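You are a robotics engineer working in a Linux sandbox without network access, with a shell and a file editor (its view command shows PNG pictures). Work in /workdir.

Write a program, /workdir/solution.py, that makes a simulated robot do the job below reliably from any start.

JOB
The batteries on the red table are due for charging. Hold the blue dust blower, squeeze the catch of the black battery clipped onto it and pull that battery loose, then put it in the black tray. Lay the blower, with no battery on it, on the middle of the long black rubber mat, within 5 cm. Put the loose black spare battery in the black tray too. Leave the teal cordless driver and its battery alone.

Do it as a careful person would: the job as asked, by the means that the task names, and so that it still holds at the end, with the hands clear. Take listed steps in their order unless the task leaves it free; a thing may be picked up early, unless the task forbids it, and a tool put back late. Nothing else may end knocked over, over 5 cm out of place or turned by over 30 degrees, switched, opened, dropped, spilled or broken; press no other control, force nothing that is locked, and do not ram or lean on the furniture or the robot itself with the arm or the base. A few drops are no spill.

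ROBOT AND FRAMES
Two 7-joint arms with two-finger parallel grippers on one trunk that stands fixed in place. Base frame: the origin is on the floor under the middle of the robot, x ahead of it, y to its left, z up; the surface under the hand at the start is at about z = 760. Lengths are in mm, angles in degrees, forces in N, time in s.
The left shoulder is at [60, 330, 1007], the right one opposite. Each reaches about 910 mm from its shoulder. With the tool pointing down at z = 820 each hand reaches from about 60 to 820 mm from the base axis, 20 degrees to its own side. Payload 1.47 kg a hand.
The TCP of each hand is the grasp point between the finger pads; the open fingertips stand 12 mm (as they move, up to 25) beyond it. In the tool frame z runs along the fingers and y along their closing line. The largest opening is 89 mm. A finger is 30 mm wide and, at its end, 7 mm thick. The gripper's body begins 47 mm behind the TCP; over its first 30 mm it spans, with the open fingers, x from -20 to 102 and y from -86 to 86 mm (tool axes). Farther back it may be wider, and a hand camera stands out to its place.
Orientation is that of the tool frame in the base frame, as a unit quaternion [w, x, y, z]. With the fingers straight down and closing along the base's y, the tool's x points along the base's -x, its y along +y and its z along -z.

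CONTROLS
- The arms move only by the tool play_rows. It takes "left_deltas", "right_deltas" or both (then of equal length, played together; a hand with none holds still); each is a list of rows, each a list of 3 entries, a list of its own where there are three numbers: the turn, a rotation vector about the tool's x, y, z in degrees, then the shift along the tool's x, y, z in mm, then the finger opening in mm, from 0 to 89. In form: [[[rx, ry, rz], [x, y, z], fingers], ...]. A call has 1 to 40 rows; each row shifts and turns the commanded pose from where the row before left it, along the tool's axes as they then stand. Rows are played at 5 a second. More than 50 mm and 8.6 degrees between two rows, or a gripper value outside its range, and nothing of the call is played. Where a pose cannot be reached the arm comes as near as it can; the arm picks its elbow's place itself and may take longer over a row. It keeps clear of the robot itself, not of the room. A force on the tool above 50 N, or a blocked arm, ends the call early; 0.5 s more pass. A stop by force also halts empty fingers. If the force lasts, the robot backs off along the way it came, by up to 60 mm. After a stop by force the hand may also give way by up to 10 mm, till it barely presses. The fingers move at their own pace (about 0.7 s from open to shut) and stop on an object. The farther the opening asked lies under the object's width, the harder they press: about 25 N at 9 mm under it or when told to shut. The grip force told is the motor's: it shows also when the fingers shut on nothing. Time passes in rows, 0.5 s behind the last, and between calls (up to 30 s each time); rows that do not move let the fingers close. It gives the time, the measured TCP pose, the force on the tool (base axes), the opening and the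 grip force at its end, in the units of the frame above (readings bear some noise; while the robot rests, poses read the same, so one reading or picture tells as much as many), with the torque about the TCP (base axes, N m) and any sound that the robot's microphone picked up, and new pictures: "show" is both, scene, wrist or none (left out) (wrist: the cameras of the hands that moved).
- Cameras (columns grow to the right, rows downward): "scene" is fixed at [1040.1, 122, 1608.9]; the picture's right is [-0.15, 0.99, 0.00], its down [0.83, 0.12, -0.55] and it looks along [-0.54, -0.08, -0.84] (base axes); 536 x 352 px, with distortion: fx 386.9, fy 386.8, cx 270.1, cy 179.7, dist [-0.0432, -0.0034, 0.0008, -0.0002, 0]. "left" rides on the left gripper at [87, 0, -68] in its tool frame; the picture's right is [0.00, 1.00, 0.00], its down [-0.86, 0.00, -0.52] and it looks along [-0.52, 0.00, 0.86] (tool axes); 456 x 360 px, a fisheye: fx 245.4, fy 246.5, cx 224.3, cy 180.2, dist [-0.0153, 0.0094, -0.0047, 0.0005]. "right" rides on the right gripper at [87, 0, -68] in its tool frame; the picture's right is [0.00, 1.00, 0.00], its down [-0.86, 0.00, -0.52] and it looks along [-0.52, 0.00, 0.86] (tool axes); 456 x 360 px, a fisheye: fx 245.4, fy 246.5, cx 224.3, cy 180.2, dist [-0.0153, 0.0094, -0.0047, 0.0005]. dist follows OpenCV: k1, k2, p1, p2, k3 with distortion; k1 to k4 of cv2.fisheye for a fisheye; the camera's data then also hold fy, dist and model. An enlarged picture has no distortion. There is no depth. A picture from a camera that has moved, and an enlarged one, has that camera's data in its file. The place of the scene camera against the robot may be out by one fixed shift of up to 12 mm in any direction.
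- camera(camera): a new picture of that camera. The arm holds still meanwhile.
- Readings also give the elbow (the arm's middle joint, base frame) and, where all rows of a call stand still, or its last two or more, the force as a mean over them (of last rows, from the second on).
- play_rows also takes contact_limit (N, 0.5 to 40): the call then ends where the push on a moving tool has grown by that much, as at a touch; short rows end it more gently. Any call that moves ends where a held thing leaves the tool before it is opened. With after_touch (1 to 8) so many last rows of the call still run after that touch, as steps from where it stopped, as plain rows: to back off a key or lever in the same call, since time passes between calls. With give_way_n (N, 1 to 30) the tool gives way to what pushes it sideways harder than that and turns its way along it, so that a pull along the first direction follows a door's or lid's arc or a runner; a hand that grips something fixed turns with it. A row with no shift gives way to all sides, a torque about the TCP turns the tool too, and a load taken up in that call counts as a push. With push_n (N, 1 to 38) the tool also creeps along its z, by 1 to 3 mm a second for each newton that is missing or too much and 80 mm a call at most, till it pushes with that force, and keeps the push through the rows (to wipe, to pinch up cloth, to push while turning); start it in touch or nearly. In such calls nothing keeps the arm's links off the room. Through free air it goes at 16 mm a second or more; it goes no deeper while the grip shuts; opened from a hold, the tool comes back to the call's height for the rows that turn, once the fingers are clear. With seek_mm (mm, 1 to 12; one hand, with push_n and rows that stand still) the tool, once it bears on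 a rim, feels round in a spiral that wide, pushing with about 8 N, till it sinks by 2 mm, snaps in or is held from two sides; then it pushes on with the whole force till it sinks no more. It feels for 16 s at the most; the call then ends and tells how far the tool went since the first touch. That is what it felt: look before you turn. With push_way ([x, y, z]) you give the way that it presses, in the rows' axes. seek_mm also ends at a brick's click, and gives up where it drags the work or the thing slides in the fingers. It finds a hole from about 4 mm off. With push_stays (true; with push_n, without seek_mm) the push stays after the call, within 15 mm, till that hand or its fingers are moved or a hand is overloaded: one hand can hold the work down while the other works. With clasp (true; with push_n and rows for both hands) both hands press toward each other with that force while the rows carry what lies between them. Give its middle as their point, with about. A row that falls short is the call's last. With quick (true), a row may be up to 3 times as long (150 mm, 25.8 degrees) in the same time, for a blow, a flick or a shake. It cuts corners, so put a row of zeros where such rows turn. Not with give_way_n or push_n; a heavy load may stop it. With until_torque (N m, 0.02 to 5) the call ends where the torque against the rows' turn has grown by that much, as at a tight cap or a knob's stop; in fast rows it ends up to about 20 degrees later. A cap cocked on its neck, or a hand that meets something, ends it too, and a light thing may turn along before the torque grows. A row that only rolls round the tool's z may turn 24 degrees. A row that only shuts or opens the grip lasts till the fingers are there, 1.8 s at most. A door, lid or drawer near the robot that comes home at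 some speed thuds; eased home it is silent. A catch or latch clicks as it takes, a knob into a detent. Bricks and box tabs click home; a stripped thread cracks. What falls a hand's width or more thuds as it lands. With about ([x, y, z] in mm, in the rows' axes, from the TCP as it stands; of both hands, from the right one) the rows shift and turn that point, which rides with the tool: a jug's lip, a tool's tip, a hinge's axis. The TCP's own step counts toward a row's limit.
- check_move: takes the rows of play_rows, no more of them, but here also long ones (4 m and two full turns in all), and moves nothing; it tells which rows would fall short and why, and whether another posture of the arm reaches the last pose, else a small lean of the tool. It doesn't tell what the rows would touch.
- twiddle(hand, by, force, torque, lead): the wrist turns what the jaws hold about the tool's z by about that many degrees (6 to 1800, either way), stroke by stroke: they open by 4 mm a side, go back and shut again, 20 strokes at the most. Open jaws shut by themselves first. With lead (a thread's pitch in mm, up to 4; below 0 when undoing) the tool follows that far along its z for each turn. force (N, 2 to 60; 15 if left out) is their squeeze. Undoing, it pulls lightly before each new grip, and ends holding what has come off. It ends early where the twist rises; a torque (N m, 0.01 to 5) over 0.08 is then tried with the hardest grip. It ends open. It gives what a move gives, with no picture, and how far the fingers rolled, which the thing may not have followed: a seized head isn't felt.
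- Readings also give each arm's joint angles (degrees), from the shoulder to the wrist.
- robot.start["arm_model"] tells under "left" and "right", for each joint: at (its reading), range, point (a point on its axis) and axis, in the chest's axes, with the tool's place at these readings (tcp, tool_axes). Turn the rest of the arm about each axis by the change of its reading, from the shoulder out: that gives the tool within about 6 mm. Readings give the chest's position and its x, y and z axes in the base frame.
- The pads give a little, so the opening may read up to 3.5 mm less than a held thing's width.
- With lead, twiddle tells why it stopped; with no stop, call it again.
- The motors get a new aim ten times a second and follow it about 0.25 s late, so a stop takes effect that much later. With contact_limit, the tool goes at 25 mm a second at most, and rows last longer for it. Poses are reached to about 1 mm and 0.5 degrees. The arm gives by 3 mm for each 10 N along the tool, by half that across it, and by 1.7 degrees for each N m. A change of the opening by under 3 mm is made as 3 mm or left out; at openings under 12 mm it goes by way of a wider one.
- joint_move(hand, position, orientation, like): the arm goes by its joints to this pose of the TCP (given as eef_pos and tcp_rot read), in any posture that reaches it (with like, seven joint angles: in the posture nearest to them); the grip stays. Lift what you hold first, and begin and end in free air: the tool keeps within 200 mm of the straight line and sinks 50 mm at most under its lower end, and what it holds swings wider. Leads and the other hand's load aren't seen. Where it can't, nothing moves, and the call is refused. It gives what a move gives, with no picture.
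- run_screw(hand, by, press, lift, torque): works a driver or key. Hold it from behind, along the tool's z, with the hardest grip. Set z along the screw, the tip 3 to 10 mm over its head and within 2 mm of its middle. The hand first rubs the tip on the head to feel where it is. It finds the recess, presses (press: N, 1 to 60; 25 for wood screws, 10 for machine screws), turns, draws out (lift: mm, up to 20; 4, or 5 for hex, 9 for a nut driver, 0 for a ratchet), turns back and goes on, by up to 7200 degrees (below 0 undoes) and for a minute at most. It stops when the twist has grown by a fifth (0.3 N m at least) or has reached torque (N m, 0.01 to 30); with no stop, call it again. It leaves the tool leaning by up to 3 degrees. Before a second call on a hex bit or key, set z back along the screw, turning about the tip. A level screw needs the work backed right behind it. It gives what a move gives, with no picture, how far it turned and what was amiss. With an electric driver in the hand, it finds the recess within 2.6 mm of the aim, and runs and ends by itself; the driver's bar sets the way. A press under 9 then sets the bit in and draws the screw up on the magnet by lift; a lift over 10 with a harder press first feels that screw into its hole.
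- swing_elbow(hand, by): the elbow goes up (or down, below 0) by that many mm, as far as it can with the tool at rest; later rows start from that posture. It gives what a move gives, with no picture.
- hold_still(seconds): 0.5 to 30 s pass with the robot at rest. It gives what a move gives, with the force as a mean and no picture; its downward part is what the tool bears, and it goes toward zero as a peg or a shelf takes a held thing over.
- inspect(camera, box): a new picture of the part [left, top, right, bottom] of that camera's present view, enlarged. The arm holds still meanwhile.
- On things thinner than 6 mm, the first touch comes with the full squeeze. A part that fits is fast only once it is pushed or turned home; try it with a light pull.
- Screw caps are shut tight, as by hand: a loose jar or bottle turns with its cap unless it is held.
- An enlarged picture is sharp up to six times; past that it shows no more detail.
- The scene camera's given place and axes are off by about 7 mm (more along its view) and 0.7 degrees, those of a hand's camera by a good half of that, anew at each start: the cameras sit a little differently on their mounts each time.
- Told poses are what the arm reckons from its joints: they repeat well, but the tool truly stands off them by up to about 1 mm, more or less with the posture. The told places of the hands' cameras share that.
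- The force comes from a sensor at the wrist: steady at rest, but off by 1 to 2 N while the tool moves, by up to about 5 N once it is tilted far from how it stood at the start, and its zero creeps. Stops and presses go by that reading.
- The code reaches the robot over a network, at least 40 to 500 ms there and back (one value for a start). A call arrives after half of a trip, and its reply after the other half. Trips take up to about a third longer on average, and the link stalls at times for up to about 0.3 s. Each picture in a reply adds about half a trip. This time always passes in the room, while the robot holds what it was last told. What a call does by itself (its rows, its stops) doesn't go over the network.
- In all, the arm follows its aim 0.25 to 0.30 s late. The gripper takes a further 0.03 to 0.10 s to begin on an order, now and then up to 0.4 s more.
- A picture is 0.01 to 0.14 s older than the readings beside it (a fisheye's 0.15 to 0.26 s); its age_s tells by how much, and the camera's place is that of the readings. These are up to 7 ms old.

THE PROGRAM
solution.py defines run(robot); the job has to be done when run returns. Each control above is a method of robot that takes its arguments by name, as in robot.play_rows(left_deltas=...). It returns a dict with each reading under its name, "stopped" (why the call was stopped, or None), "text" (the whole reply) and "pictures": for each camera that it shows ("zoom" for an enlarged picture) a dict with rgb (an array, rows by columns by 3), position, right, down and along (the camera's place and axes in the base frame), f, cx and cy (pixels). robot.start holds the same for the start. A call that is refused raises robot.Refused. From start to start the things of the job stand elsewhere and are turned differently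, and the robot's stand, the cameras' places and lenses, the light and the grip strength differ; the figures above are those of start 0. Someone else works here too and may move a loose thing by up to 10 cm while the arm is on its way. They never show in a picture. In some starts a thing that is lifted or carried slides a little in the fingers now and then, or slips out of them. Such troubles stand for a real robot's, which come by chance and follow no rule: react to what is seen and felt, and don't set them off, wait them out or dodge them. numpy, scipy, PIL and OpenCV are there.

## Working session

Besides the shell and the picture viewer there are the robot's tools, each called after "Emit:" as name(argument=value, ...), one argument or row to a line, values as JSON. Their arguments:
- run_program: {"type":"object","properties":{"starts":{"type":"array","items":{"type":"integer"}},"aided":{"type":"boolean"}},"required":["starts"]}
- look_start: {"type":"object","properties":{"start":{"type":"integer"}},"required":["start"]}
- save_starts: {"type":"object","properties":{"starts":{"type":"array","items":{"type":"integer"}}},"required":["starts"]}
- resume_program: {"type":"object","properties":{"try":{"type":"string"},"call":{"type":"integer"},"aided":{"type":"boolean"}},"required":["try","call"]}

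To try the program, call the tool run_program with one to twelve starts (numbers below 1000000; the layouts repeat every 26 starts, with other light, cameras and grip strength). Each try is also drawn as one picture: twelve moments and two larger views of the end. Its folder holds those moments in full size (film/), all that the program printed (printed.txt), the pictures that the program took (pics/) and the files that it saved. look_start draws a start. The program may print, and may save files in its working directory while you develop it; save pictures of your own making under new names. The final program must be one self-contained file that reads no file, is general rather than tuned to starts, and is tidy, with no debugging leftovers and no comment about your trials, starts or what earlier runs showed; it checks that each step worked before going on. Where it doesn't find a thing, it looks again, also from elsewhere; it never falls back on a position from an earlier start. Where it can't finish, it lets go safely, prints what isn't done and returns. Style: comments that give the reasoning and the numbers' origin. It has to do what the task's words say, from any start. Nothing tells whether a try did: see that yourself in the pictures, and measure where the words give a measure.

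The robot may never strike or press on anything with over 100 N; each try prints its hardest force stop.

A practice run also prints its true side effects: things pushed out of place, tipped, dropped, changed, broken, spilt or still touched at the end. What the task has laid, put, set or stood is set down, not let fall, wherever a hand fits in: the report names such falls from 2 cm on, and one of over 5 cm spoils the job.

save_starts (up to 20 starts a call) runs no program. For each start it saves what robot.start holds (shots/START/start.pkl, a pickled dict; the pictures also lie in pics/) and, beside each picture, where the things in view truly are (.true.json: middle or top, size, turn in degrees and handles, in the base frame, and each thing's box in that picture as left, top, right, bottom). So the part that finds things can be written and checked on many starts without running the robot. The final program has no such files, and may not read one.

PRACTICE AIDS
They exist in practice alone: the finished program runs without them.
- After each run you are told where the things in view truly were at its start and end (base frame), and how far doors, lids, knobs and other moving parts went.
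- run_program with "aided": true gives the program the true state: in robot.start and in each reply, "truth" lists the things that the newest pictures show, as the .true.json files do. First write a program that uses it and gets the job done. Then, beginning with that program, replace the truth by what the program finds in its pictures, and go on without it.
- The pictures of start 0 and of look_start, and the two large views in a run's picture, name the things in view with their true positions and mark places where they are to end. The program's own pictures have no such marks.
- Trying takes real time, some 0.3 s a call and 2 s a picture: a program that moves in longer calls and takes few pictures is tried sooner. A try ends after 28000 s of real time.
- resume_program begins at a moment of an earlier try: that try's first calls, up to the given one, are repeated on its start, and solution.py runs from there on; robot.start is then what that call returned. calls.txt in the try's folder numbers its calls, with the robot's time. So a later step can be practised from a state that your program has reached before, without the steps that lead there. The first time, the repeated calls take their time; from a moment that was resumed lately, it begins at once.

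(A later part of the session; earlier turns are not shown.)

```bash
cd /workdir; cat src/p3_find.py
```

```text
# ----------------------------------------------------------------------------------- finding

REACHED = np.array([[250, -550], [960, 500]])      # corners of the part of the table within reach


def placed(points, places, turns):
    """The points of one shape at many poses."""
    return points @ turns.transpose(0, 2, 1) + places[:, None]


def eye_in(view, places, turns):
    """The camera's place in the frames of many poses."""
    return (view.eye.p - places)[:, None] @ turns


@functools.cache
def edge_points(*half):
    """Points along a box's edges, and the normals of the two faces that meet at each."""
    half = np.array(half)
    edges = [(half * (s * a + t * b + along * c), s * a, t * b)
             for a, b, c in ((X, Y, Z), (Y, Z, X), (Z, X, Y)) for s in (1, -1) for t in (1, -1)
             for along in np.linspace(-1, 1, int(16 * half @ c / half[0]) + 2)[1:-1]]
    return [np.array(column) for column in zip(*edges)]


def outline_score(view, half, places, turns, margin, weight):
    """For a black box at many poses: how well its outline shows in the picture (-1 to 1)."""
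    points, first, second = edge_points(*half)
    # An edge belongs to the outline if just one of its two faces is turned to the camera.
    sight = eye_in(view, places, turns) - points
    outline = ((sight * first).sum(2) > 0) != ((sight * second).sum(2) > 0)
    (inner, a), (outer, b) = (view.sample(placed(points + s * (first + second), places, turns),
                                          view.vivid, weight) for s in (-margin, margin))
    return (outline * a * b * np.tanh((outer - inner) / 0.5)).sum(1) / outline.sum(1).clip(1)


def sweep(picture, places, pattern, radius, headings, count):
    """The `count` best (x, y, heading) for a pattern in a picture from above."""
    step = places[1, 0, 0] - places[0, 0, 0]
    ticks = np.arange(-(radius // step), radius // step + 1) * step
    kernels = [np.float32(pattern(grid(ticks, ticks, [0]) @ turn(Z, h))) for h in headings]
    scores = np.array([cv2.filter2D(picture, -1, kernel.reshape(len(ticks), -1),
                                    borderType=cv2.BORDER_CONSTANT) for kernel in kernels])
    best, peaks = scores.max(0), []
    for _ in range(count):
        i, j = np.unravel_index(best.argmax(), best.shape)
        peaks.append([*places[i, j, :2], headings[scores[:, i, j].argmax()]])
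        best[np.linalg.norm(places - places[i, j], axis=2) < 40] = -np.inf
    return peaks


def find_rectangle(view, half, hidden):
    """The black mat or tray, or None.  `hidden` lists (pose, parts) of things to pass over."""
    weight = view.free.copy()
    for pose, parts in hidden:
        weight *= 1 - view.cover(pose, parts)

    def pattern(points):
        beyond = (np.abs(points) - half)[:, :2].max(1)
        return -np.sign(beyond) * (np.abs(beyond) < 12)

    def score(rows):
        places = np.column_stack([rows[:, :2], np.full(len(rows), TABLE + half[2])])
        return outline_score(view, half, places, turn(Z, rows[:, 2]), 3, weight)

    picture, places = view.from_above(REACHED, TABLE + 1.5 * half[2], 5, (view.black - 0.5) * weight)
    seeds = sweep(picture, places, pattern, 1.3 * half[0] + 12, np.arange(-90, 90, 3), 3)
    best, quality = max((best_fit(score, seed, [5, 5, 2]) for seed in seeds), key=lambda fit: fit[1])
    # A whole outline scores 0.9; over 0.5 means that more than two of its sides are there.
    return level(*best[:2], TABLE + half[2], best[2]) if quality > 0.5 else None


def find_blower(view, guess=None):
    """The blower, upright, from the overlap of its blue parts with the picture's blue; or None."""
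    gain = (2 * view.blue - 1) * view.free
    seat = [box(SEAT - BATTERY, SEAT + BATTERY, 99)]

    def total(row, values):
        pose = level(*row[:2], BLOWER_FOOT, row[2])
        mask = view.cover(pose, BLOWER_BLUE)
        if view.eye.p[2] > BLOWER_FOOT + SEAT[2]:        # the battery may be on or off: pass it over
            mask &= ~view.cover(pose, seat)
        return cv2.mean(values, mask)[0] * cv2.countNonZero(mask)

    def score(rows):
        return np.array([total(row, gain) for row in rows])

    if guess is None:
        # The housing is the widest patch of blue; the nozzle and handle then tell the heading.
        picture, places = view.from_above(REACHED, BLOWER_FOOT + HOUSING_MIDDLE, 5, view.blue)
        (x, y, _), = sweep(picture, places, lambda points: np.linalg.norm(points, axis=1) < 75, 75, [0], 1)
        rows = grid(x + np.arange(-40, 41, 20), y + np.arange(-40, 41, 20), np.arange(-180, 180, 20))
        start = rows[score(rows).argmax()]
    else:
        start = [*guess.p[:2], guess.heading]
    best, overlap = best_fit(score, start, [10, 10, 8], rounds=10, count=42)
    # Three quarters of it must be blue, which leaves room for glare; a few pixels don't count.
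    return level(*best[:2], BLOWER_FOOT, best[2]) if overlap > 0.5 * (total(best, view.free) + 500) else None


class BatteryFit:
    """Rates and refines the poses of a battery that lies on the height `floor` near a place."""

    TOP = grid(np.arange(-18, 18.1, 1.5), np.arange(-21, 21.1, 1.5), [BATTERY[2]])
    CATCH = grid([BATTERY[0] + CATCH / 2], [-9, -3, 3, 9], [-4, 2, 8])
    BODY = grid([-27, -20, 20, 27], [-19, -6, 6, 19], [-10, 0, 10])
    WEIGHTS = np.array([1, 0.5, 0.3, 0.3])

    def __init__(self, view, place, floor):
        self.view, self.floor = view, floor
        self.pixel = np.linalg.norm(place - view.eye.p) / view.FOCAL       # mm that a pixel spans
        self.shades = cv2.GaussianBlur(np.exp(view.light), (0, 0), 0.8 / self.pixel)
        self.ink = label_ink(self.TOP, math.hypot(0.8, 0.8 * self.pixel))

    def signs(self, places, turns):
        """How well the label, the outline, the catch and the black body show: each up to 1."""
        view, eye = self.view, eye_in(self.view, places, turns)
        shade, free = view.sample(placed(self.TOP, places, turns), self.shades, view.free)
        shade, ink = (v - (v * free).sum(1, keepdims=True) / free.sum(1, keepdims=True).clip(1)
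                      for v in (shade, self.ink))
        match = (shade * ink * free).sum(1) / np.sqrt(((shade ** 2 + 25) * free).sum(1)
                                                      * (ink ** 2).sum(1) + 1e-9)
        facing = (eye[:, 0, 2] - BATTERY[2]) / np.linalg.norm(eye[:, 0], axis=1)

        # The edges are rounded, which takes 1.3 mm off the outline.
        outline = outline_score(view, BATTERY - 1.3, places, turns, 1.5 * self.pixel + 0.5, view.free)

        # The catch is hidden where the line of sight passes through the battery's end face.
        sight = eye - self.CATCH
        at_face = self.CATCH + sight * (CATCH / 2) / (-sight[..., :1]).clip(1e-3)
        shows = (np.abs(at_face[..., 1:]) > BATTERY[1:] - 1).any(2)
        cyan, free = view.sample(placed(self.CATCH, places, turns), view.cyan, view.free)
        return np.array([match * ramp(facing, 0.15, 0.35), outline,
                         (shows * free * (1.4 * cyan - 0.4)).mean(1),
                         view.sample(placed(self.BODY, places, turns), view.black).mean(1)])

    def refine(self, guess, spread, tilt=0):
        """The best pose near `guess`, tilted against it only if `tilt` is given; and its signs."""
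        def poses(rows):
            turns = Rotation.from_rotvec(rows[:, 2:], degrees=True).as_matrix() @ guess.R
            return np.column_stack([rows[:, :2], self.floor + half_height(turns)]), turns

        best, _ = best_fit(lambda rows: self.WEIGHTS @ self.signs(*poses(rows)), [*guess.p[:2], 0, 0, 0],
                           [spread, spread, tilt, tilt, 1.5 * spread], 14 if tilt else 9, 120)
        places, turns = poses(best[None])
        return Pose(places[0], turns[0]), self.signs(places, turns)[:, 0]

    def confirm(self, guess, spread=3):
        """The battery near `guess` and its score, or None.  It lies flat unless it clearly leans."""
        pose, signs = self.refine(Pose(guess.p, flattened(guess.R)), spread)
        if signs[0] < 0.9:
            leaning, others = self.refine(guess, 5, tilt=12)
            if self.WEIGHTS @ (others - signs) > 0.12:
                pose, signs = leaning, others
        label, outline, catch, body = signs
        # The label matches by 0.9; a fan's white hub, the nearest thing to it, by 0.75 at most.
        if label > 0.82 or (outline > 0.55 and catch > 0.4 and body > 0.8):
            return pose, self.WEIGHTS @ signs
        return None


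def label_seeds(view, floor, region):
    """Poses where the label of an upright battery may be."""
    (shade, black, free), places = view.from_above(region, floor + 2 * BATTERY[2], 1.5,
                                                   np.exp(view.light), view.black, view.free)
    # Keep the detail of the letters' size, at even contrast, where the ground is black.
    fine = cv2.GaussianBlur(shade, (0, 0), 0.7) - cv2.GaussianBlur(shade, (0, 0), 2)
    fine *= free / np.sqrt(cv2.GaussianBlur(fine ** 2, (0, 0), 8) + 4)
    fine *= ramp(cv2.GaussianBlur(black, (0, 0), 14), 0.2, 0.5)
    peaks = sweep(fine, places, lambda points: label_ink(points, 1.3) - label_ink(points, 3), 25,
                  np.arange(-180, 180, 8), 4)
    return [level(x, y, floor + BATTERY[2], heading) for x, y, heading in peaks]


def catch_seeds(view, floor, region, known):
    """Poses of a battery that has tumbled onto any face, with its catch on a patch of cyan."""
    _, _, sizes, centres = cv2.connectedComponentsWithStats(np.uint8(view.cyan * view.free > 0.5))
    for centre in centres[1:][sizes[1:, cv2.CC_STAT_AREA] >= 8]:
        ray = view.ray(centre)
        spot = view.eye.p + ray * (floor + BATTERY[2] - view.eye.p[2]) / min(ray[2], -0.01)
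        if (spot[:2] < region[0]).any() or (spot[:2] > region[1]).any() or any(
                np.linalg.norm(spot - battery.out([BATTERY[0], 0, 0])) < 25 for battery in known):
            continue
        fit = BatteryFit(view, spot, floor)
        for face in [turn(X, angle) for angle in (0, 90, 180, 270)] + [turn(Y, -90)]:
            turns = turn(Z, np.arange(0, 360, 8)) @ face
            catches = turns @ fit.CATCH.mean(0)
            heights = floor + half_height(turns) + catches[:, 2]
            places = view.eye.p + np.outer((heights - view.eye.p[2]) / ray[2], ray) - catches
            best = (fit.WEIGHTS @ fit.signs(places, turns)).argmax()
            yield Pose(places[best], turns[best])


def distinct(poses):
    """The poses without those that repeat an earlier one: no two batteries lie within 30 mm."""
    kept = []
    for pose in poses:
        if all(apart(pose, other)[0] > 30 for other in kept):
            kept.append(pose)
    return kept


def find_batteries(view, floor, region):
    """All batteries in a region that lie on the height `floor`, the clearest first."""
    def confirmed(seeds):
        return list(filter(None, (BatteryFit(view, seed.p, floor).confirm(seed) for seed in seeds)))

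    found = confirmed(label_seeds(view, floor, region))
    found += confirmed(catch_seeds(view, floor, region, [pose for pose, score in found if score > 1.2]))
    return distinct(pose for pose, _ in sorted(found, key=lambda fit: -fit[1]))


def battery_near(view, guess, floor, others=()):
    """The battery at `guess`, else the nearest within the 10 cm that it may have been moved; or None."""
    fit = BatteryFit(view, guess.p, floor).confirm(guess, spread=4)
    if fit and fit[1] > 1.2:                       # with its label; without, the face is in doubt
        return fit[0]
    found = find_batteries(view, floor, guess.p[:2] + [[-130], [130]]) + ([fit[0]] if fit else [])
    found = [pose for pose in distinct(found) if all(apart(pose, other)[0] > 30 for other in others)]
    return min(found, key=lambda pose: apart(pose, guess)[0], default=None)


def find_clutter(views, mat, known):
    """Points of whatever else stands on the table: those that no view shows against bare ground."""
    points = grid(*[np.arange(a, b, 8) for a, b in REACHED.T], np.arange(TABLE + 12, TABLE + 130, 10))
    points = points.reshape(-1, len(np.unique(points[:, 2])), 3)
    bare = taken = 0
    for view in views:
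        covered = sum(cv2.dilate(view.cover(pose, parts), np.ones((9, 9))) for pose, parts in known)
        telling = view.free * (covered == 0)
        ground = np.maximum(view.table, cv2.dilate(view.cover(mat, [box(-MAT, MAT, 50)]), np.ones((5, 5))))
        seen, free = view.sample(points, telling, telling * cv2.medianBlur(np.float32(ground), 5))
        bare, taken = bare + (free > 0.3), taken + (seen - free > 0.7)
    solid = (bare == 0) & (taken >= 2)
    return points[solid]
```

```bash
cd /workdir; cat src/p4_arm.py
```

```text
# -------------------------------------------------------------------------------------- arms

OPEN = 89.0
SAFE = 1090.0                   # a joint move may sink by 50 mm, and still clears all on the table
LOOKING_DOWN = axes(-Z, Y)      # the camera then looks across the table, toward the robot's right
ELBOW_UP = [[20, 10, 0, 90, 0, 90, roll] for roll in (-120, 0, 120)]      # postures to start from


class Arm:
    """One arm: its readings, its kinematics, its moves and its camera."""

    def __init__(self, robot, readings, side):
        self.robot, self.readings, self.side = robot, readings, side
        self.opening = OPEN
        self.finger_views, self.mount = [], np.zeros(3)
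        model = robot.start["arm_model"][side]
        chest = Pose(np.array(readings["chest position"]), np.array(readings["chest axes"]).T)
        self.zero = np.array(model["at"])
        self.points = chest.out(model["point"])
        self.axes = [unit(chest.R @ axis) for axis in model["axis"]]
        self.tool = Pose(chest.out(model["tcp"]), chest.R @ np.array(model["tool_axes"]).T)
        # Plans keep 10 degrees off the stops, and the elbow (straight at 21) a little bent.
        self.ranges = np.array(model["range"]) + [10, -10]
        self.ranges[3, 0] = 48
        self.parking = Pose(np.array([430, math.copysign(380, self.points[0, 1]), 1150]), LOOKING_DOWN)

    @property
    def pose(self):
        w, *xyz = self.readings[self.side + "_tcp_rot"]
        return Pose(np.array(self.readings[self.side + "_eef_pos"], float),
                    Rotation.from_quat([*xyz, w]).as_matrix())

    @property
    def joints(self):
        return np.array(self.readings[self.side + "_joint angles"], float)

    @property
    def gap(self):
        return self.readings[self.side + "_finger_gap"]

    @property
    def load(self):
        """The downward force on the tool."""
        return -self.readings[self.side + "_ft_force"][2]

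    def forward(self, joints):
        """For rows of joint angles: the tool's places and axes, and the joints' points and axes."""
        R, shift = np.tile(np.eye(3), (len(joints), 1, 1)), np.zeros((len(joints), 3))
        points, hinges = [], []
        for point, axis, angles in zip(self.points, self.axes, (joints - self.zero).T):
            points.append(R @ point + shift)
            hinges.append(R @ axis)
            R = R @ turn(axis, angles)
            shift = points[-1] - R @ point
        return R @ self.tool.p + shift, R @ self.tool.R, np.stack(points, 1), np.stack(hinges, 1)

    def solve(self, poses, postures):
        """Joint angles for each pose, near its posture (damped least squares); and which reach."""
        places, turns = map(np.array, zip(*poses))
        postures = np.broadcast_to(np.array(postures, float), (len(poses), 7))
        joints = postures.copy()
        for step in range(60):
            p, R, points, hinges = self.forward(joints)
            error = np.hstack([(places - p) / 300, np.cross(R, turns, axis=1).sum(2) / 2])
            rates = np.concatenate([np.cross(hinges, p[:, None] - points) / 300, hinges], 2)
            drift = np.radians(postures - joints)[:, None] * (0.2 if step < 35 else 0)
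            change = drift + np.linalg.solve(rates.transpose(0, 2, 1) @ rates + 1e-3 * np.eye(6),
                                             (error[:, None] - drift @ rates).transpose(0, 2, 1)
                                             ).transpose(0, 2, 1) @ rates.transpose(0, 2, 1)
            change = change[:, 0] / (np.abs(change).max(2) / 0.3).clip(1)
            joints = (joints + np.degrees(change)).clip(*self.ranges.T)
        return joints, (np.linalg.norm(places - p, axis=1) < 1) & (np.abs(R - turns).max((1, 2)) < 0.02)

    def postures(self, poses, choices=ELBOW_UP):
        """For each pose the joint angles that stay nearest to one of the choices; and which reach."""
        choices = np.array(choices, float)
        joints, reached = self.solve([pose for pose in poses for _ in choices], np.tile(choices, (len(poses), 1)))
        joints, reached = joints.reshape(len(poses), -1, 7), reached.reshape(len(poses), -1)
        strain = np.abs(joints - choices)[..., :6].sum(2) + np.abs(joints[..., 6]) + 1e4 * ~reached
        return joints[np.arange(len(poses)), strain.argmin(1)], reached.any(1)

    def overhead(self, pose, posture):
        """A pose at a safe height over this one, drawn toward the shoulder till it is in reach."""
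        high = pose.at_height(max(pose.p[2], SAFE))
        inward = unit((self.points[0] - high.p) * [1, 1, 0])
        poses = [high.shifted(inward * distance) for distance in range(0, 321, 20)]
        joints, reached = self.solve(poses, posture)
        if not reached.any():
            raise Trouble(f"the {self.side} hand finds no way up")
        return poses[reached.argmax()], joints[reached.argmax()]

    def play(self, rows, **options):
        """Plays rows; False if the robot stopped them."""
        for first in range(0, len(rows), 40):
            reply = self.robot.play_rows(**{self.side + "_deltas": rows[first:first + 40]}, **options)
            self.readings.update(reply)
            if reply["stopped"]:
                return False
        return True

    def move(self, *poses, step=40, touch=None):
        """Goes straight from pose to pose, ending at a push of `touch` N; True if it arrives."""
        rows, last = [], self.pose
        for pose in poses:
            distance, angle = apart(last, pose)
            count = math.ceil(max(distance, 5.5 * angle, 1) / step)          # 7 degrees to 40 mm
            spin = Rotation.from_matrix(last.R.T @ pose.R).as_rotvec(degrees=True) / count
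            rows += [[spin.tolist(), ((pose.p - last.p) @ last.R @ turn(spin, i) / count).tolist(), self.opening]
                     for i in range(count)]
            last = pose
        return self.play(rows, **({"contact_limit": touch} if touch else {})) and max(apart(self.pose, last)) < 6

    def grip(self, opening):
        self.opening = float(opening)
        self.play([[[0, 0, 0], [0, 0, 0], self.opening]] * 2)

    def lower(self):
        """Lowers what the hand holds till it touches whatever is under it."""
        self.move(self.pose.at_height(TABLE + 25), step=3, touch=3)

    def let_off(self):
        """Opens just enough and draws the hand off upward."""
        self.grip(min(OPEN, self.gap + 20))
        self.move(self.pose.shifted(60 * Z), step=10, touch=8)

    def rise(self):
        if self.pose.p[2] < SAFE - 20:
            self.move(self.overhead(self.pose, self.joints)[0])

    def jump(self, pose, joints, splits=2):
        """A joint move; where the robot finds no way, by way of the posture half-way there."""
        x, y, z, w = Rotation.from_matrix(pose.R).as_quat().tolist()
        try:
            self.readings.update(self.robot.joint_move(hand=self.side, position=pose.p.tolist(),
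                                                       orientation=[w, x, y, z], like=joints.tolist()))
        except self.robot.Refused as refusal:
            if not splits:
                raise Trouble(f"the {self.side} arm can't move on: {refusal}") from None
            halfway = (self.joints + joints) / 2
            p, R, _, _ = self.forward(halfway[None])
            self.jump(*self.overhead(Pose(p[0], R[0]), halfway), splits - 1)
            self.jump(pose, joints, splits - 1)

    def travel(self, pose, postures=ELBOW_UP):
        """Brings the empty hand to a safe height over `pose`, in the posture for it."""
        self.rise()
        self.opening = OPEN
        if self.gap < OPEN - 2:
            self.grip(OPEN)
        pose, joints = self.overhead(pose, self.postures([pose], postures)[0][0])
        if max(apart(self.pose, pose)) > 5:
            self.jump(pose, joints)

    def look(self):
        view = View(self.robot.camera(camera=self.side)["pictures"][self.side], self.pose, self.gap)
        if self.gap > OPEN - 1 and self.pose.p[2] > SAFE - 20 and len(self.finger_views) < 4:
            self.finger_views.append(view)
            self.mount = mount_error(self.finger_views)
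        view.correct(self.mount)
        return view

    def body(self, joints):
        """Points on the middle line of the forearm, which is about 50 mm in radius."""
        points = self.forward(np.atleast_2d(joints))[2]
        return np.linspace(points[:, 3], points[:, 5], 8, axis=1)
```

```bash
cd /workdir; cat src/p5_job.py
```

```text
# --------------------------------------------------------------------------------------- job

FLOOR = TABLE + SHEET / 2                  # what a battery lies on: the table, the mat or the tray
BLOWER_TOP = BLOWER_FOOT + HOUSING_MIDDLE + HOUSING_THICKNESS / 2
BATTERY_POINTS = box(-BATTERY, BATTERY + [CATCH, 0, 0], 6)

# The left hand lies level and pinches the housing from above and below.  Coming from 22 degrees
# off the blower's x it points at the centre of weight, and passes beside the nozzle.
PINCH_TURNS = (22, 32, 12, 45)
PINCH_HEIGHT = BLOWER_FOOT + HOUSING_MIDDLE
PINCH_RADIUS = 65.0                        # 3 mm short of where the lower finger meets the neck
PINCH_OPENING = 70.0                       # 11 mm over and under the housing
PINCH_POSTURE = [[12, 25, 25, 130, -135, 84, 65]]
SQUEEZE_POSTURE = [[20, 20, 10, 90, 40, 55, -70]]


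class Grip(NamedTuple):
    """A way to take a battery: the tool's pose, the opening before and the gap after shutting."""
    pose: Pose
    opening: float
    width: float


def pinch_pose(blower, angle):
    way = turn(Z, blower.heading + angle) @ X
    return Pose(blower.p + HOUSING_MIDDLE * Z, axes(way, np.cross(way, Z))).back(PINCH_RADIUS)


def squeeze_grip(battery, tilt):
    """The grip, end to end, that presses the catch of the battery on the blower.

    The catch hinges at its top, so the closing line dips toward it by `tilt`: that finger's corner
    then bears low on the catch, 4 mm over the housing, and the other finger keeps above the left
    hand's.  The hand leans 30 degrees toward its own shoulder, to reach and to see the label.
    """
    down = turn(X, 30) @ -Z
    R = battery.R @ turn(Y, tilt) @ axes(down, Y)
    corner = battery.out([BATTERY[0] + 2, -6, 4 - BATTERY[2]])
    width = 2 * BATTERY[0] + CATCH
    return Grip(Pose(corner + R @ [15, 1 - width / 2, -fingertip(width)], R), OPEN, width)


def loose_grips(battery):
    """Ways to take a battery off what it lies on, each with a cost for how awkward it is."""
    floor = battery.p[2] - half_height(battery.R)
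    # Gripping end to end would press the catch and leaves little room, so it comes last.
    for across, width, middle, cost in ((Y, 2 * BATTERY[1], 0, 0), (Z, 2 * BATTERY[2], 0, 0),
                                        (X, 2 * BATTERY[0] + CATCH, CATCH / 2, 40)):
        if abs(battery.R[2] @ across) > 0.7:
            continue
        for sign, lean, roll in itertools.product((1, -1), (0, 15, -15, 30, -30, 45, 60), (0, 12, -12)):
            line = sign * battery.R @ across
            x = unit(np.cross(line, -Z))
            R = axes(np.cross(x, line), x) @ turn(Y, lean) @ turn(X, roll)
            # The pads' ends lie on the battery's middle, but the fingers stay 7 mm off the floor.
            pose = Pose(battery.out(middle * across), R).back(10)
            tips = pose.out(grid([-15, 15], [-width / 2 - 8, width / 2 + 8], [fingertip(width)]))
            pose = pose.shifted(max(0, floor + 7 - tips[:, 2].min()) * Z)
            yield Grip(pose, min(OPEN, width + 20), width), cost + abs(lean) / 3 + abs(roll)


def between(a, b, step):
    """Poses from `a` to `b`, both included, at most `step` apart."""
    spin = Rotation.from_matrix(b.R @ a.R.T).as_rotvec(degrees=True)
    count = math.ceil(max(apart(a, b)[0], 3 * apart(a, b)[1], 1) / step)
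    return [Pose(a.p + share * (b.p - a.p), turn(spin, share) @ a.R) for share in np.linspace(0, 1, count + 1)]


def clearance(room, points, enough=25):
    """How far the nearest of the points is from anything in the room, up to `enough`."""
    return min(enough, room.query(points, distance_upper_bound=enough)[0].min())


class Job:
    def __init__(self, robot):
        readings = dict(robot.start)
        self.left, self.right = Arm(robot, readings, "left"), Arm(robot, readings, "right")
        self.mat = self.tray = self.blower = None
        self.batteries = []                # those that lie about or in the tray
        self.clutter = None
        self.pinch_gap = None              # set while the left hand holds the blower
        self.failed_grips = []

    # ---- looking round

    def travel(self, arm, pose, postures=ELBOW_UP):
        """Brings a hand over `pose`, with the other out of its way unless that holds the blower."""
        other = self.right if arm is self.left else self.left
        if self.pinch_gap is None:
            other.travel(other.parking)
        arm.travel(pose, postures)

    def survey(self, count):
        """Looks the table over, from more and more places till all is found, with `count` batteries."""
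        self.mat = self.tray = self.blower = None
        views, self.batteries = [], []
        for arm, x, y in ((self.left, 560, 250), (self.right, 430, -60), (self.right, 600, -60),
                          (self.right, 560, -220), (self.right, 450, 80), (self.left, 660, 170),
                          (self.left, 420, 120), (self.left, 560, 400)):
            self.travel(arm, Pose(np.array([x, y, 1150.0]), LOOKING_DOWN))
            view = arm.look()
            views.append(view)
            if arm is self.left:
                self.blower = self.blower or find_blower(view)
                self.mat = self.mat or find_rectangle(view, MAT, [(self.blower, BLOWER)] if self.blower else [])
            elif self.tray is None:
                self.see_tray(view)
            self.batteries = distinct(find_batteries(view, FLOOR, REACHED) + self.batteries)
            if self.blower and (on_top := self.battery_on_blower(view)):
                self.batteries = distinct([on_top] + self.batteries)
            if len(views) >= 3 and self.blower and self.mat and self.tray and len(self.batteries) >= count:
                break
        for name in ("blower", "mat", "tray"):
            if getattr(self, name) is None:
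                raise Trouble(f"the {name} is not to be seen")
        known = [(self.blower, BLOWER), (self.tray, [box(-TRAY, TRAY, 50)])]
        self.clutter = find_clutter(views, self.mat, known + [(pose, [BATTERY_POINTS]) for pose in self.batteries])

    def battery_on_blower(self, view):
        found = find_batteries(view, BLOWER_TOP, self.blower.p[:2] + [[-HOUSING_RADIUS], [HOUSING_RADIUS]])
        return next((pose for pose in found if np.linalg.norm(self.blower.into(pose.p)[:2]) < HOUSING_RADIUS), None)

    def room(self, without=None):
        """Points on all that a hand might hit, but for the table and the battery at `without`."""
        points = [self.clutter, self.tray.out(tray_walls()), self.blower.out(np.vstack(BLOWER))]
        points += [pose.out(BATTERY_POINTS) for pose in self.batteries if pose is not without]
        if self.pinch_gap:
            points.append(self.left.pose.out(hand_points(self.pinch_gap)))
        return cKDTree(np.vstack(points))

    def in_tray(self, battery):
        """Whether it lies flat and within the walls, give or take the 5 mm that the looks are off."""
        corners = self.tray.into(battery.out(box(-BATTERY, BATTERY, 99)))
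        return (np.abs(corners[:, :2]) < TRAY[:2] - TRAY_WALL + 5).all() and np.abs(battery.R[2]).max() > 0.96

    # ---- the blower

    def hold_blower(self):
        arm = self.left
        for attempt in range(4):
            pinches = [pinch_pose(self.blower, angle) for angle in PINCH_TURNS]
            _, reached = arm.postures(pinches, PINCH_POSTURE)
            if not reached.any():
                raise Trouble("the blower is out of the left hand's reach")
            angle = PINCH_TURNS[reached.argmax()]
            front = pinch_pose(self.blower, angle).back(50)
            if max(apart(arm.pose, front)) > 30:
                self.travel(arm, front, PINCH_POSTURE)
            arm.grip(PINCH_OPENING)
            seen = arm.move(front, touch=4) and find_blower(arm.look(), self.blower)
            if seen and max(apart(seen, self.blower)) < 20:
                # From above and from the side the camera's errors tend opposite ways: take the mean.
                self.blower = self.blower.shifted((seen.p - self.blower.p) / 2)
                if self.pinch(pinch_pose(self.blower, angle)):
                    return
                arm.grip(PINCH_OPENING)
                arm.move(front, step=15, touch=8)
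            self.survey(1)
        raise Trouble("the left hand gets no hold of the blower")

    def pinch(self, pose):
        """Feels for the neck with the lower finger, which sets the depth, and shuts on the housing."""
        arm = self.left
        if not arm.move(pose.back(15), step=10, touch=3) or arm.move(pose.back(-15), step=2, touch=3):
            return False
        held = arm.pose.back(3).at_height(PINCH_HEIGHT)
        arm.move(held)
        arm.grip(0)
        if abs(arm.gap - HOUSING_THICKNESS) > 2.5:
            return False
        self.blower, self.pinch_gap = self.blower.following(pose, held), arm.gap
        return True

    def blower_sits_firm(self):
        """The gap tells: it widens as soon as the housing sags between the pads."""
        return -3 < self.left.gap - self.pinch_gap < 0.6

    def carry_blower(self, goal):
        """Lifts the blower just off the mat and sets it down at `goal`, taking a new hold if it slips."""
        arm = self.left
        for attempt in range(5):
            if self.pinch_gap is None:
                self.hold_blower()
            if attempt and apart(self.blower, goal)[0] < 10 and apart(self.blower, goal)[1] < 6:
                return
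            start = arm.pose.at_height(PINCH_HEIGHT)
            way = between(start, start.following(self.blower, goal), 60)
            for pose in way:                               # 14 mm, of which the hand sags 4
                arrived = arm.move(pose.shifted(14 * Z), step=4 if pose is way[0] else 10)
                if not (arrived and self.blower_sits_firm()):
                    break
            end = pose if arrived else Pose(arm.pose.p, flattened(arm.pose.R)).at_height(PINCH_HEIGHT)
            self.blower = self.blower.following(start, end)
            arm.move(end.shifted(-2 * Z), step=2, touch=14)              # till the mat bears its 11 N
            if pose is way[-1] and arrived and self.blower_sits_firm():
                return
            self.release_blower()
        raise Trouble("the blower keeps slipping in the left hand")

    def release_blower(self):
        arm = self.left
        arm.grip(PINCH_OPENING + 10)
        self.pinch_gap = None
        arm.move(arm.pose.back(55), step=10, touch=8)

    def lay_blower(self):
        """Lays it so that its foot and its outline's middle are each only 26 mm off the mat's middle."""
        for attempt in range(4):
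            goal = Pose(self.mat.p - self.blower.R @ BLOWER_MIDDLE / 2, self.blower.R).at_height(BLOWER_FOOT)
            if self.pinch_gap is None and apart(self.blower, goal)[0] < 15:
                return
            if attempt < 3:
                self.carry_blower(goal)
                self.release_blower()
                self.survey(2)
        raise Trouble("the blower does not come to lie on the middle of the mat")

    # ---- the batteries

    def close_in(self, arm, grip, battery):
        """Brings the fingers round the battery, with two more looks, as it may have been moved.

        Gives where it was last seen, or None, and whether it is now gripped."""
        floor = battery.p[2] - half_height(battery.R)
        others = [pose for pose in self.batteries if apart(pose, battery)[0] > 30]
        pose = grip.pose
        arm.grip(grip.opening)
        for distance, slack in ((110, 14), (45, 5)):
            seen = arm.move(pose.back(distance), touch=4) and battery_near(arm.look(), battery, floor, others)
            if not seen or max(apart(seen, battery)) > slack:
                break
            pose, battery = pose.following(battery, seen), seen
        else:
            if arm.move(pose.back(12), touch=4) and arm.move(pose, step=2, touch=3):
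                arm.grip(0)
                if abs(arm.gap - grip.width) < 5:
                    return seen, True
                arm.grip(grip.opening)
            self.failed_grips.append(pose)
        if (arm.pose.p - pose.p) @ pose.R[:, 2] > -100:
            arm.move(pose.back(110), touch=8)
        return seen or None, False

    def unclip(self):
        """Squeezes the catch and pulls; gives the battery's pose in the hand's hold, or None if it fell."""
        arm = self.right
        for tilt in (12, 12, 16, 8, 12):
            if self.pinch_gap is None or not self.blower_sits_firm():
                self.release_blower()
                self.hold_blower()
            seat = Pose(self.blower.out(SEAT), self.blower.R)
            self.travel(arm, squeeze_grip(seat, tilt).pose.back(200), SQUEEZE_POSTURE)
            battery = self.battery_on_blower(arm.look())
            if battery is None:
                return None
            battery, gripped = self.close_in(arm, squeeze_grip(battery, tilt), battery)
            if not gripped:
                continue
            start, unloaded = arm.pose, arm.load
            # Freed, it comes off with 15 N and weighs 2 N; far more means that the catch still holds.
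            if (arm.move(start.shifted(20 * Z), step=1.5, touch=25) and arm.load - unloaded < 7
                    and arm.move(start.shifted(45 * Z), step=5, touch=10) and arm.gap > 2 * BATTERY[0] - 5):
                return battery.following(start, arm.pose)
            if arm.gap > 2 * BATTERY[0] - 5:
                arm.move(start, step=2, touch=30)
            arm.grip(OPEN)
            arm.move(arm.pose.back(110), step=10, touch=8)
        raise Trouble("the battery does not come off the blower")

    def choose_grip(self, battery):
        """The hand, grip and posture that take the battery most easily and keep clear of the room."""
        room, plans = self.room(without=battery), []
        grips, costs = zip(*loose_grips(battery))
        for arm, extra in ((self.right, 0), (self.left, 20)):
            joints, reached = arm.postures([grip.pose for grip in grips])
            reached &= arm.solve([grip.pose.back(110) for grip in grips], joints)[1]
            for i in np.flatnonzero(reached):
                grip, hand = grips[i], hand_points(grips[i].opening)
                swept = np.vstack([grip.pose.back(distance).out(hand) for distance in (0, 25, 55, 110)])
                space = min(clearance(room, swept), swept[:, 2].min() - TABLE + 10,
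                            clearance(room, arm.body(joints[i])[0], 75) - 50)
                tried = sum(max(apart(grip.pose, pose)) < 20 for pose in self.failed_grips)
                cost = costs[i] + extra + abs(joints[i, 6]) / 20 + 6 * max(0, 15 - space) + 30 * tried
                plans.append((cost, arm, grip, joints[i]))
        if not plans:
            raise Trouble("a battery lies out of both hands' reach")
        return min(plans, key=lambda plan: plan[0])[1:]

    def pick(self, battery):
        """Grips a loose battery; gives the hand and the battery's pose, or None."""
        for _ in range(3):
            arm, grip, joints = self.choose_grip(battery)
            self.travel(arm, grip.pose.back(110), [joints])
            seen, gripped = self.close_in(arm, grip, battery)
            self.batteries = [pose for pose in self.batteries if pose is not battery]
            if gripped:
                return arm, seen
            if seen is None:
                break
            self.batteries.append(battery := seen)
        return None

    def choose_slot(self, arm, battery, room):
        """The battery's pose in the tray: well clear of everything, toward an end, turned little."""
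        choices = grid([-65, -45, 0, 45, 65], [-25, 0, 25], np.arange(-90, 91, 15))
        slots = []
        for along, across, angle in choices:
            R = turn(Z, angle) @ flattened(battery.R)
            slots.append(Pose(self.tray.out([along, across, 0]), R).at_height(TABLE + SHEET + half_height(R)))
        tools = [arm.pose.following(battery, slot) for slot in slots]
        _, reached = arm.solve(tools, arm.joints)
        if not reached.any():
            raise Trouble(f"the {arm.side} hand can't reach into the tray")
        hand = hand_points(min(OPEN, arm.gap + 20))

        def cost(i):
            space = clearance(room, np.vstack([slots[i].out(BATTERY_POINTS), tools[i].out(hand)]))
            along, across, angle = np.abs(choices[i])
            return -3 * space - along / 5 + across / 10 + angle / 8

        return slots[min(np.flatnonzero(reached), key=cost)]

    def carry_battery(self, arm, battery, slot, room):
        """Carries it over the slot, as low as the things on the way allow; True if it arrives."""
        start = arm.pose
        load = np.vstack([BATTERY_POINTS, battery.into(start.out(hand_points(arm.gap)))])
        way, heights = between(battery, slot, 25), []
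        for pose in way:
            lowest = RIM + 12 + half_height(pose.R)
            blocked = (z for z in lowest + np.arange(180, -1, -12)
                       if clearance(room, pose.at_height(z).out(load), 11) < 11)
            heights.append(next(blocked, lowest - 12) + 12)
        heights = maximum_filter1d(heights, 3)             # up a step early, down a step late
        heights[0] = max(heights[0], battery.p[2])
        tools = [start.following(battery, pose.at_height(z)) for pose, z in zip(way, heights)]
        return arm.move(tools[0], step=5, touch=8) and arm.move(*tools[1:], touch=5)

    def stow(self, arm, battery):
        """Puts the held battery in the tray; True if it is then seen lying there."""
        start, width = arm.pose, arm.gap
        for attempt in range(3):
            room, held = self.room(), battery.following(start, arm.pose)
            slot = self.choose_slot(arm, held, room)
            down = start.following(battery, slot)
            if self.carry_battery(arm, held, slot, room):
                arm.move(down.shifted(-8 * Z), step=2, touch=3)
                if arm.pose.p[2] < down.p[2] + 18:         # the rim or a battery would stop it at 32
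                    break
            if arm.gap < width - 12:                       # it has slipped out
                break
            # Something is in the way, so the tray may have been moved: look again from above.
            arm.move(arm.pose.shifted(50 * Z), step=10)
            arm.rise()
            self.see_tray(arm.look())
        else:
            arm.lower()
        arm.let_off()
        arm.rise()
        view = arm.look()
        self.see_tray(view)
        seen = battery_near(view, slot, FLOOR, self.batteries)
        if seen:
            self.batteries.append(seen)
        return bool(seen) and self.in_tray(seen)

    def see_tray(self, view):
        hidden = [(self.mat, [box(-MAT, MAT, 50)])] if self.mat else []
        self.tray = find_rectangle(view, TRAY, hidden) or self.tray

    def gather(self, count, last=None):
        """Sees to it that `count` batteries lie in the tray, leaving the one at `last` for last."""
        for attempt in range(7):
            loose = [pose for pose in self.batteries if not self.in_tray(pose)]
            if len(self.batteries) - len(loose) >= count:
                return
            if not loose:
                raise Trouble("a battery is not to be seen")
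            if attempt < 6:
                picked = self.pick(max(loose, key=lambda pose: apart(pose, last)[0] if last else 0))
                if picked:
                    self.stow(*picked)
                self.survey(2)
        raise Trouble("a battery can't be brought into the tray")

    # ---- the steps

    def take_battery_off(self):
        self.survey(2)
        spare = next((pose for pose in self.batteries if pose.p[2] < BLOWER_TOP), None)
        self.batteries = [pose for pose in self.batteries if pose.p[2] < BLOWER_TOP]
        # Nearer to the robot and to the right than the mat's middle, both hands reach the blower
        # well, and with the catch pointing just right of ahead they keep out of each other's way.
        spot = self.mat.out([-45, -35, 0])
        self.carry_blower(level(*spot[:2], BLOWER_FOOT, -14))
        battery = self.unclip()
        if battery is None or not self.stow(self.right, battery):
            self.release_blower()
            self.survey(2)
            self.gather(1, last=spare)

    def let_go(self):
        """Sets down whatever is still held, and parks both hands high over the table's near edge."""
        if self.pinch_gap:
            self.left.move(self.left.pose.at_height(PINCH_HEIGHT), step=2, touch=14)
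            self.release_blower()
        for arm in (self.right, self.left):
            if arm.opening == 0:
                arm.lower()
                arm.let_off()
        for arm in (self.right, self.left):
            arm.travel(arm.parking)


def run(robot):
    job = Job(robot)
    steps = [("the blower's battery pulled off and put in the tray", job.take_battery_off),
             ("the blower laid on the middle of the mat", job.lay_blower),
             ("the spare battery put in the tray", lambda: job.gather(2)),
             ("a last check that the blower still lies in place", job.lay_blower)]
    try:
        while steps:
            steps[0][1]()
            steps.pop(0)
    except (Trouble, robot.Refused) as trouble:
        print(f"Stopped, as {trouble}.  Not done: {'; '.join(name for name, _ in steps)}.")
    try:
        job.let_go()
    except (Trouble, robot.Refused) as trouble:
        print(f"The hands are not parked, as {trouble}.")
```

```bash
cd /workdir; cat dev/h.py dev/data.py dev/show.py; grep -v "axial fan" runs/018_start14/log.txt | cut -c1-170 | sed -n 1,60p
```

```text
import sys,glob,pickle,time; sys.path.insert(0,'dev')
from data import runs
exec(''.join(open(f).read() for f in sorted(glob.glob('src/p[1-3]*.py'))))
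def tool_of(d):
    h=d['hand']; q=d['read'][h+'_tcp_rot']
    return Pose(np.array(d['read'][h+'_eef_pos'],float),Rotation.from_quat([*q[1:],q[0]]).as_matrix())
def view_of(d): return View(d['pic'],tool_of(d),d['read'][d['hand']+'_finger_gap'])
def true_pose(d,name):
    t=d['truth'][name]; a=t['yaw']+90
    if name=='dust blower':
        c=np.array(t['centre'])+turn(Z,a)@[43.5,-28.6,0]; return level(c[0],c[1],BLOWER_FOOT,a)
    return level(*t['centre'],a)
def wrap(a,m=360): return (a+m/2)%m-m/2
def u8(m): return np.clip(m*255,0,255).astype(np.uint8)
np.set_printoptions(suppress=True,precision=1,linewidth=200)
import pickle,glob,numpy as np
def runs(pat='runs/01[5-9]_start*'):
    for r in sorted(glob.glob(pat)):
        try: yield r,pickle.load(open(r+'/data.pkl','rb'))
        except FileNotFoundError: pass
import sys,cv2,numpy as np
sys.path.insert(0,'dev')
from data import runs
pat,tags=sys.argv[1],sys.argv[2].split(',')
cols=int(sys.argv[3]) if len(sys.argv)>3 else 3
ims=[]
for r,D in runs(pat):
    for d in D:
        if d['hand'][0]+':'+d['tag'] in tags:
            im=np.ascontiguousarray(d['pic']['rgb'][:,:,::-1]); cv2.putText(im,r[5:]+' '+d['hand'][0]+':'+d['tag'],(3,14),0,.45,(0,255,255),1); ims.append(im)
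h,w=ims[0].shape[:2]; M=np.zeros(((len(ims)+cols-1)//cols*h,cols*w,3),np.uint8)
for k,i in enumerate(ims): M[k//cols*h:k//cols*h+h,k%cols*w:k%cols*w+w]=i
cv2.imwrite('dev/m.png',M)
> survey(2)
    TRUTH dust blower [700.0, 264.0, 836.0] h-8.0 tilt0
    TRUTH blower battery pack [750.0, 221.0, 926.0] h-8.0 tilt0
    TRUTH rubber bench mat [585.0, 215.0, 761.0] h4.0 tilt0
    TRUTH spare battery pack [740.0, 25.0, 777.0] h253.0 tilt0
  jump(right, <430.0 -380.0 1150.0 h90.0 z[-0.0, -0.0, -1.0]>, [4.3, -18.3, -9.3, 105.1, -2.9, 93.0, -94.8]) = None | t2.7 <430.0 -380.0 1150.2 h90.2 z[0.0, 0.0, -1.0]> F
  jump(left, <560.0 250.0 1150.0 h90.0 z[-0.0, -0.0, -1.0]>, [12.6, 8.7, -4.1, 76.2, 0.6, 95.2, 98.7]) = None | t8.4 <560.4 250.7 1150.1 h90.0 z[0.0, 0.0, -1.0]> F[-0.1, 
  LOOK 0
  mount_error([.]) = [-2.6, -2.5, -2.9]
  find_blower() = <738.9 225.9 763.0 h-7.5 z>
  find_rectangle([250.0, 85.0, 1.5], [[<738.9 225.9 763.0 h-7.5 z>, [array(420, 3), array(92, 3), array(98, 3), array(128, 3) ..6]]]) = <586.5 211.4 761.5 h3.9 z>
  find_batteries(761.5, [[250, -550], [960, 500]]) = [<737.5 22.3 778.5 h-108.2 z>] cpu2.9
  find_batteries(909.0, [[674.9, 161.9], [802.9, 289.9]]) = [<748.8 219.8 926.0 h-8.1 z>]
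  jump(left, <430.0 380.0 1150.0 h90.0 z[-0.0, -0.0, -1.0]>, [-3.6, -18.1, -3.2, 105.1, -1.0, 92.9, 83.3]) = None | t15.1 <429.7 380.5 1149.8 h90.0 z[0.0, 0.0, -1.0]> F[0
    TRUTH ticket tray [470.0, -120.0, 777.0] h0.0 tilt0
  jump(right, <430.0 -60.0 1150.0 h90.0 z[-0.0, -0.0, -1.0]>, [28.5, -1.7, 7.4, 88.6, 0.2, 93.0, -54.1]) = None | t17.9 <430.4 -61.2 1149.9 h89.8 z[0.0, -0.0, -1.0]> F[0.
  LOOK 1
  mount_error([.]) = [0.0, 2.6, -1.5]
  find_rectangle([130.0, 95.0, 17.5], [[<586.5 211.4 761.5 h3.9 z>, [array(110, 3)]]]) = <469.4 -120.4 777.5 h-0.2 z>
  find_batteries(761.5, [[250, -550], [960, 500]]) = [<737.7 23.3 778.5 h-104.5 z>] cpu2.0
  find_batteries(909.0, [[674.9, 161.9], [802.9, 289.9]]) = []
  jump(right, <564.2 -77.9 1150.0 h90.0 z[-0.0, -0.0, -1.0]>, [22.3, 24.2, 6.9, 54.5, -2.9, 101.4, -62.0]) = None | t23.2 <564.4 -78.9 1150.7 h89.9 z[-0.0, 0.0, -1.0]> F[
  LOOK 2
  mount_error([., .]) = [-0.3, 2.2, -2.6]
  find_batteries(761.5, [[250, -550], [960, 500]]) = [<739.0 22.5 778.5 h-106.5 z>] cpu2.1
  find_batteries(909.0, [[674.9, 161.9], [802.9, 289.9]]) = []
  find_clutter([., ., .], <586.5 211.4 761.5 h3.9 z>, [[<738.9 225.9 763.0 h-7.5 z>, [array(420, 3), array(92, 3), array(98, 3), array(128, 3) ..6]], [<469.4 -120.4 777.5
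survey = None cpu10.1
> carry_blower(<544.0 173.5 763.0 h-14.0 z>)
  > hold_blower()
    jump(right, <430.0 -380.0 1150.0 h90.0 z[-0.0, -0.0, -1.0]>, [4.3, -18.3, -9.3, 105.1, -2.9, 93.0, -94.8]) = None | t29.8 <430.8 -378.8 1150.2 h90.2 z[-0.0, -0.0, -1.
    jump(left, <627.5 197.2 1090.0 h-75.5 z[0.97, 0.25, 0.0]>, [6.3, -3.8, 18.5, 132.1, -126.8, 52.1, 52.1]) = None | t33.6 <627.8 197.4 1089.6 h-75.4 z[0.97, 0.25, 0.0]>
    grip(left, 70.0) = None | t35.1 <627.9 197.6 1089.7 h-75.4 z[0.97, 0.25, 0.0]> F[0.6, 0.9, 0.7] gap69.9 q[4, -4, 21, 132, -127, 52, 52]
    move(left, <627.5 197.2 885.0 h-75.5 z[0.97, 0.25, 0.0]>, touch=4) = True | t44.2 <627.0 196.1 885.6 h-75.4 z[0.97, 0.25, 0.0]> F[0.5, 0.8, 0.9] gap69.9 q[9, 26, 20, 
    LOOK 3
    find_blower(<738.9 225.9 763.0 h-7.5 z>) = <743.7 234.4 763.0 h-5.5 z>
    > pinch(<678.3 213.9 885.0 h-75.5 z[0.97, 0.25, 0.0]>)
      move(left, <663.8 210.2 885.0 h-75.5 z[0.97, 0.25, 0.0]>, step=10, touch=3) = True | t47.6 <664.7 210.5 884.5 h-75.7 z[0.97, 0.25, 0.0]> F[0.3, 0.9, 0.6] gap69.9 q[
        STOP stopped in row 11 (left hand): the force on the tool changed by as much as was asked; the commanded pose now lies on the
      move(left, <692.9 217.7 885.0 h-75.5 z[0.97, 0.25, 0.0]>, step=2, touch=3) = False | t50.8 <679.7 214.7 884.3 h-75.8 z[0.97, 0.25, -0.0]> F[-0.6, 0.8, 1.3] gap69.9 
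      move(left, <676.8 214.0 885.0 h-75.8 z[0.97, 0.25, -0.0]>) = True | t51.9 <677.3 213.6 885.1 h-75.7 z[0.97, 0.25, -0.0]> F[0.7, 0.9, 0.7] gap69.9 q[6, 30, 17, 126, 
      grip(left, 0) = None | t53.7 <675.9 212.7 885.9 h-76.0 z[0.97, 0.24, 0.0]> F[-2.1, 0.0, 2.7] gap48.1 q[6, 30, 17, 127, -144, 75, 70]
    pinch = True
  hold_blower = None
    TRUTH dust blower [699.0, 263.0, 843.0] h-8.0 tilt2
    TRUTH blower battery pack [753.0, 223.0, 933.0] h-8.0 tilt2
  move(left, <675.9 212.7 899.0 h-76.0 z[0.97, 0.24, 0.0]>, step=4) = True | t55.5 <676.3 213.3 894.5 h-75.9 z[0.97, 0.24, -0.02]> F[0.5, 0.8, -10.8] gap48.1 q[6, 28, 17,
    TRUTH dust blower [653.0, 251.0, 852.0] h-9.0 tilt0
    TRUTH blower battery pack [702.0, 207.0, 942.0] h-9.0 tilt0
  move(left, <626.6 200.3 899.0 h-77.6 z[0.98, 0.21, 0.0]>, step=10) = True | t57.8 <626.3 200.5 900.4 h-77.5 z[0.98, 0.22, 0.02]> F[0.6, 0.8, -10.7] gap48.1 q[8, 23, 19,
    TRUTH dust blower [605.0, 237.0, 850.0] h-11.0 tilt0
    TRUTH blower battery pack [654.0, 193.0, 940.0] h-11.0 tilt0
  move(left, <577.3 188.0 899.0 h-79.1 z[0.98, 0.19, 0.01]>, step=10) = True | t60.2 <577.9 187.6 899.2 h-78.7 z[0.98, 0.2, 0.01]> F[0.5, 0.9, -10.7] gap48.1 q[11, 19, 22
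    TRUTH dust blower [557.0, 225.0, 851.0] h-13.0 tilt0
    TRUTH blower battery pack [604.0, 178.0, 941.0] h-13.0 tilt0
  move(left, <527.9 175.6 899.0 h-80.7 z[0.99, 0.16, 0.01]>, step=10) = True | t63.1 <527.9 176.1 899.8 h-80.9 z[0.99, 0.16, 0.01]> F[0.7, 0.9, -10.6] gap48.1 q[14, 14, 2
    TRUTH dust blower [509.0, 211.0, 849.0] h-14.0 tilt1
    TRUTH blower battery pack [555.0, 164.0, 939.0] h-14.0 tilt1
  move(left, <478.6 163.3 899.0 h-82.2 z[0.99, 0.14, 0.01]>, step=10) = True | t65.3 <478.9 163.4 898.6 h-82.1 z[0.99, 0.14, 0.0]> F[0.7, 1.0, -10.6] gap48.1 q[17, 10, 29
    TRUTH dust blower [508.0, 211.0, 836.0] h-14.0 tilt0
```

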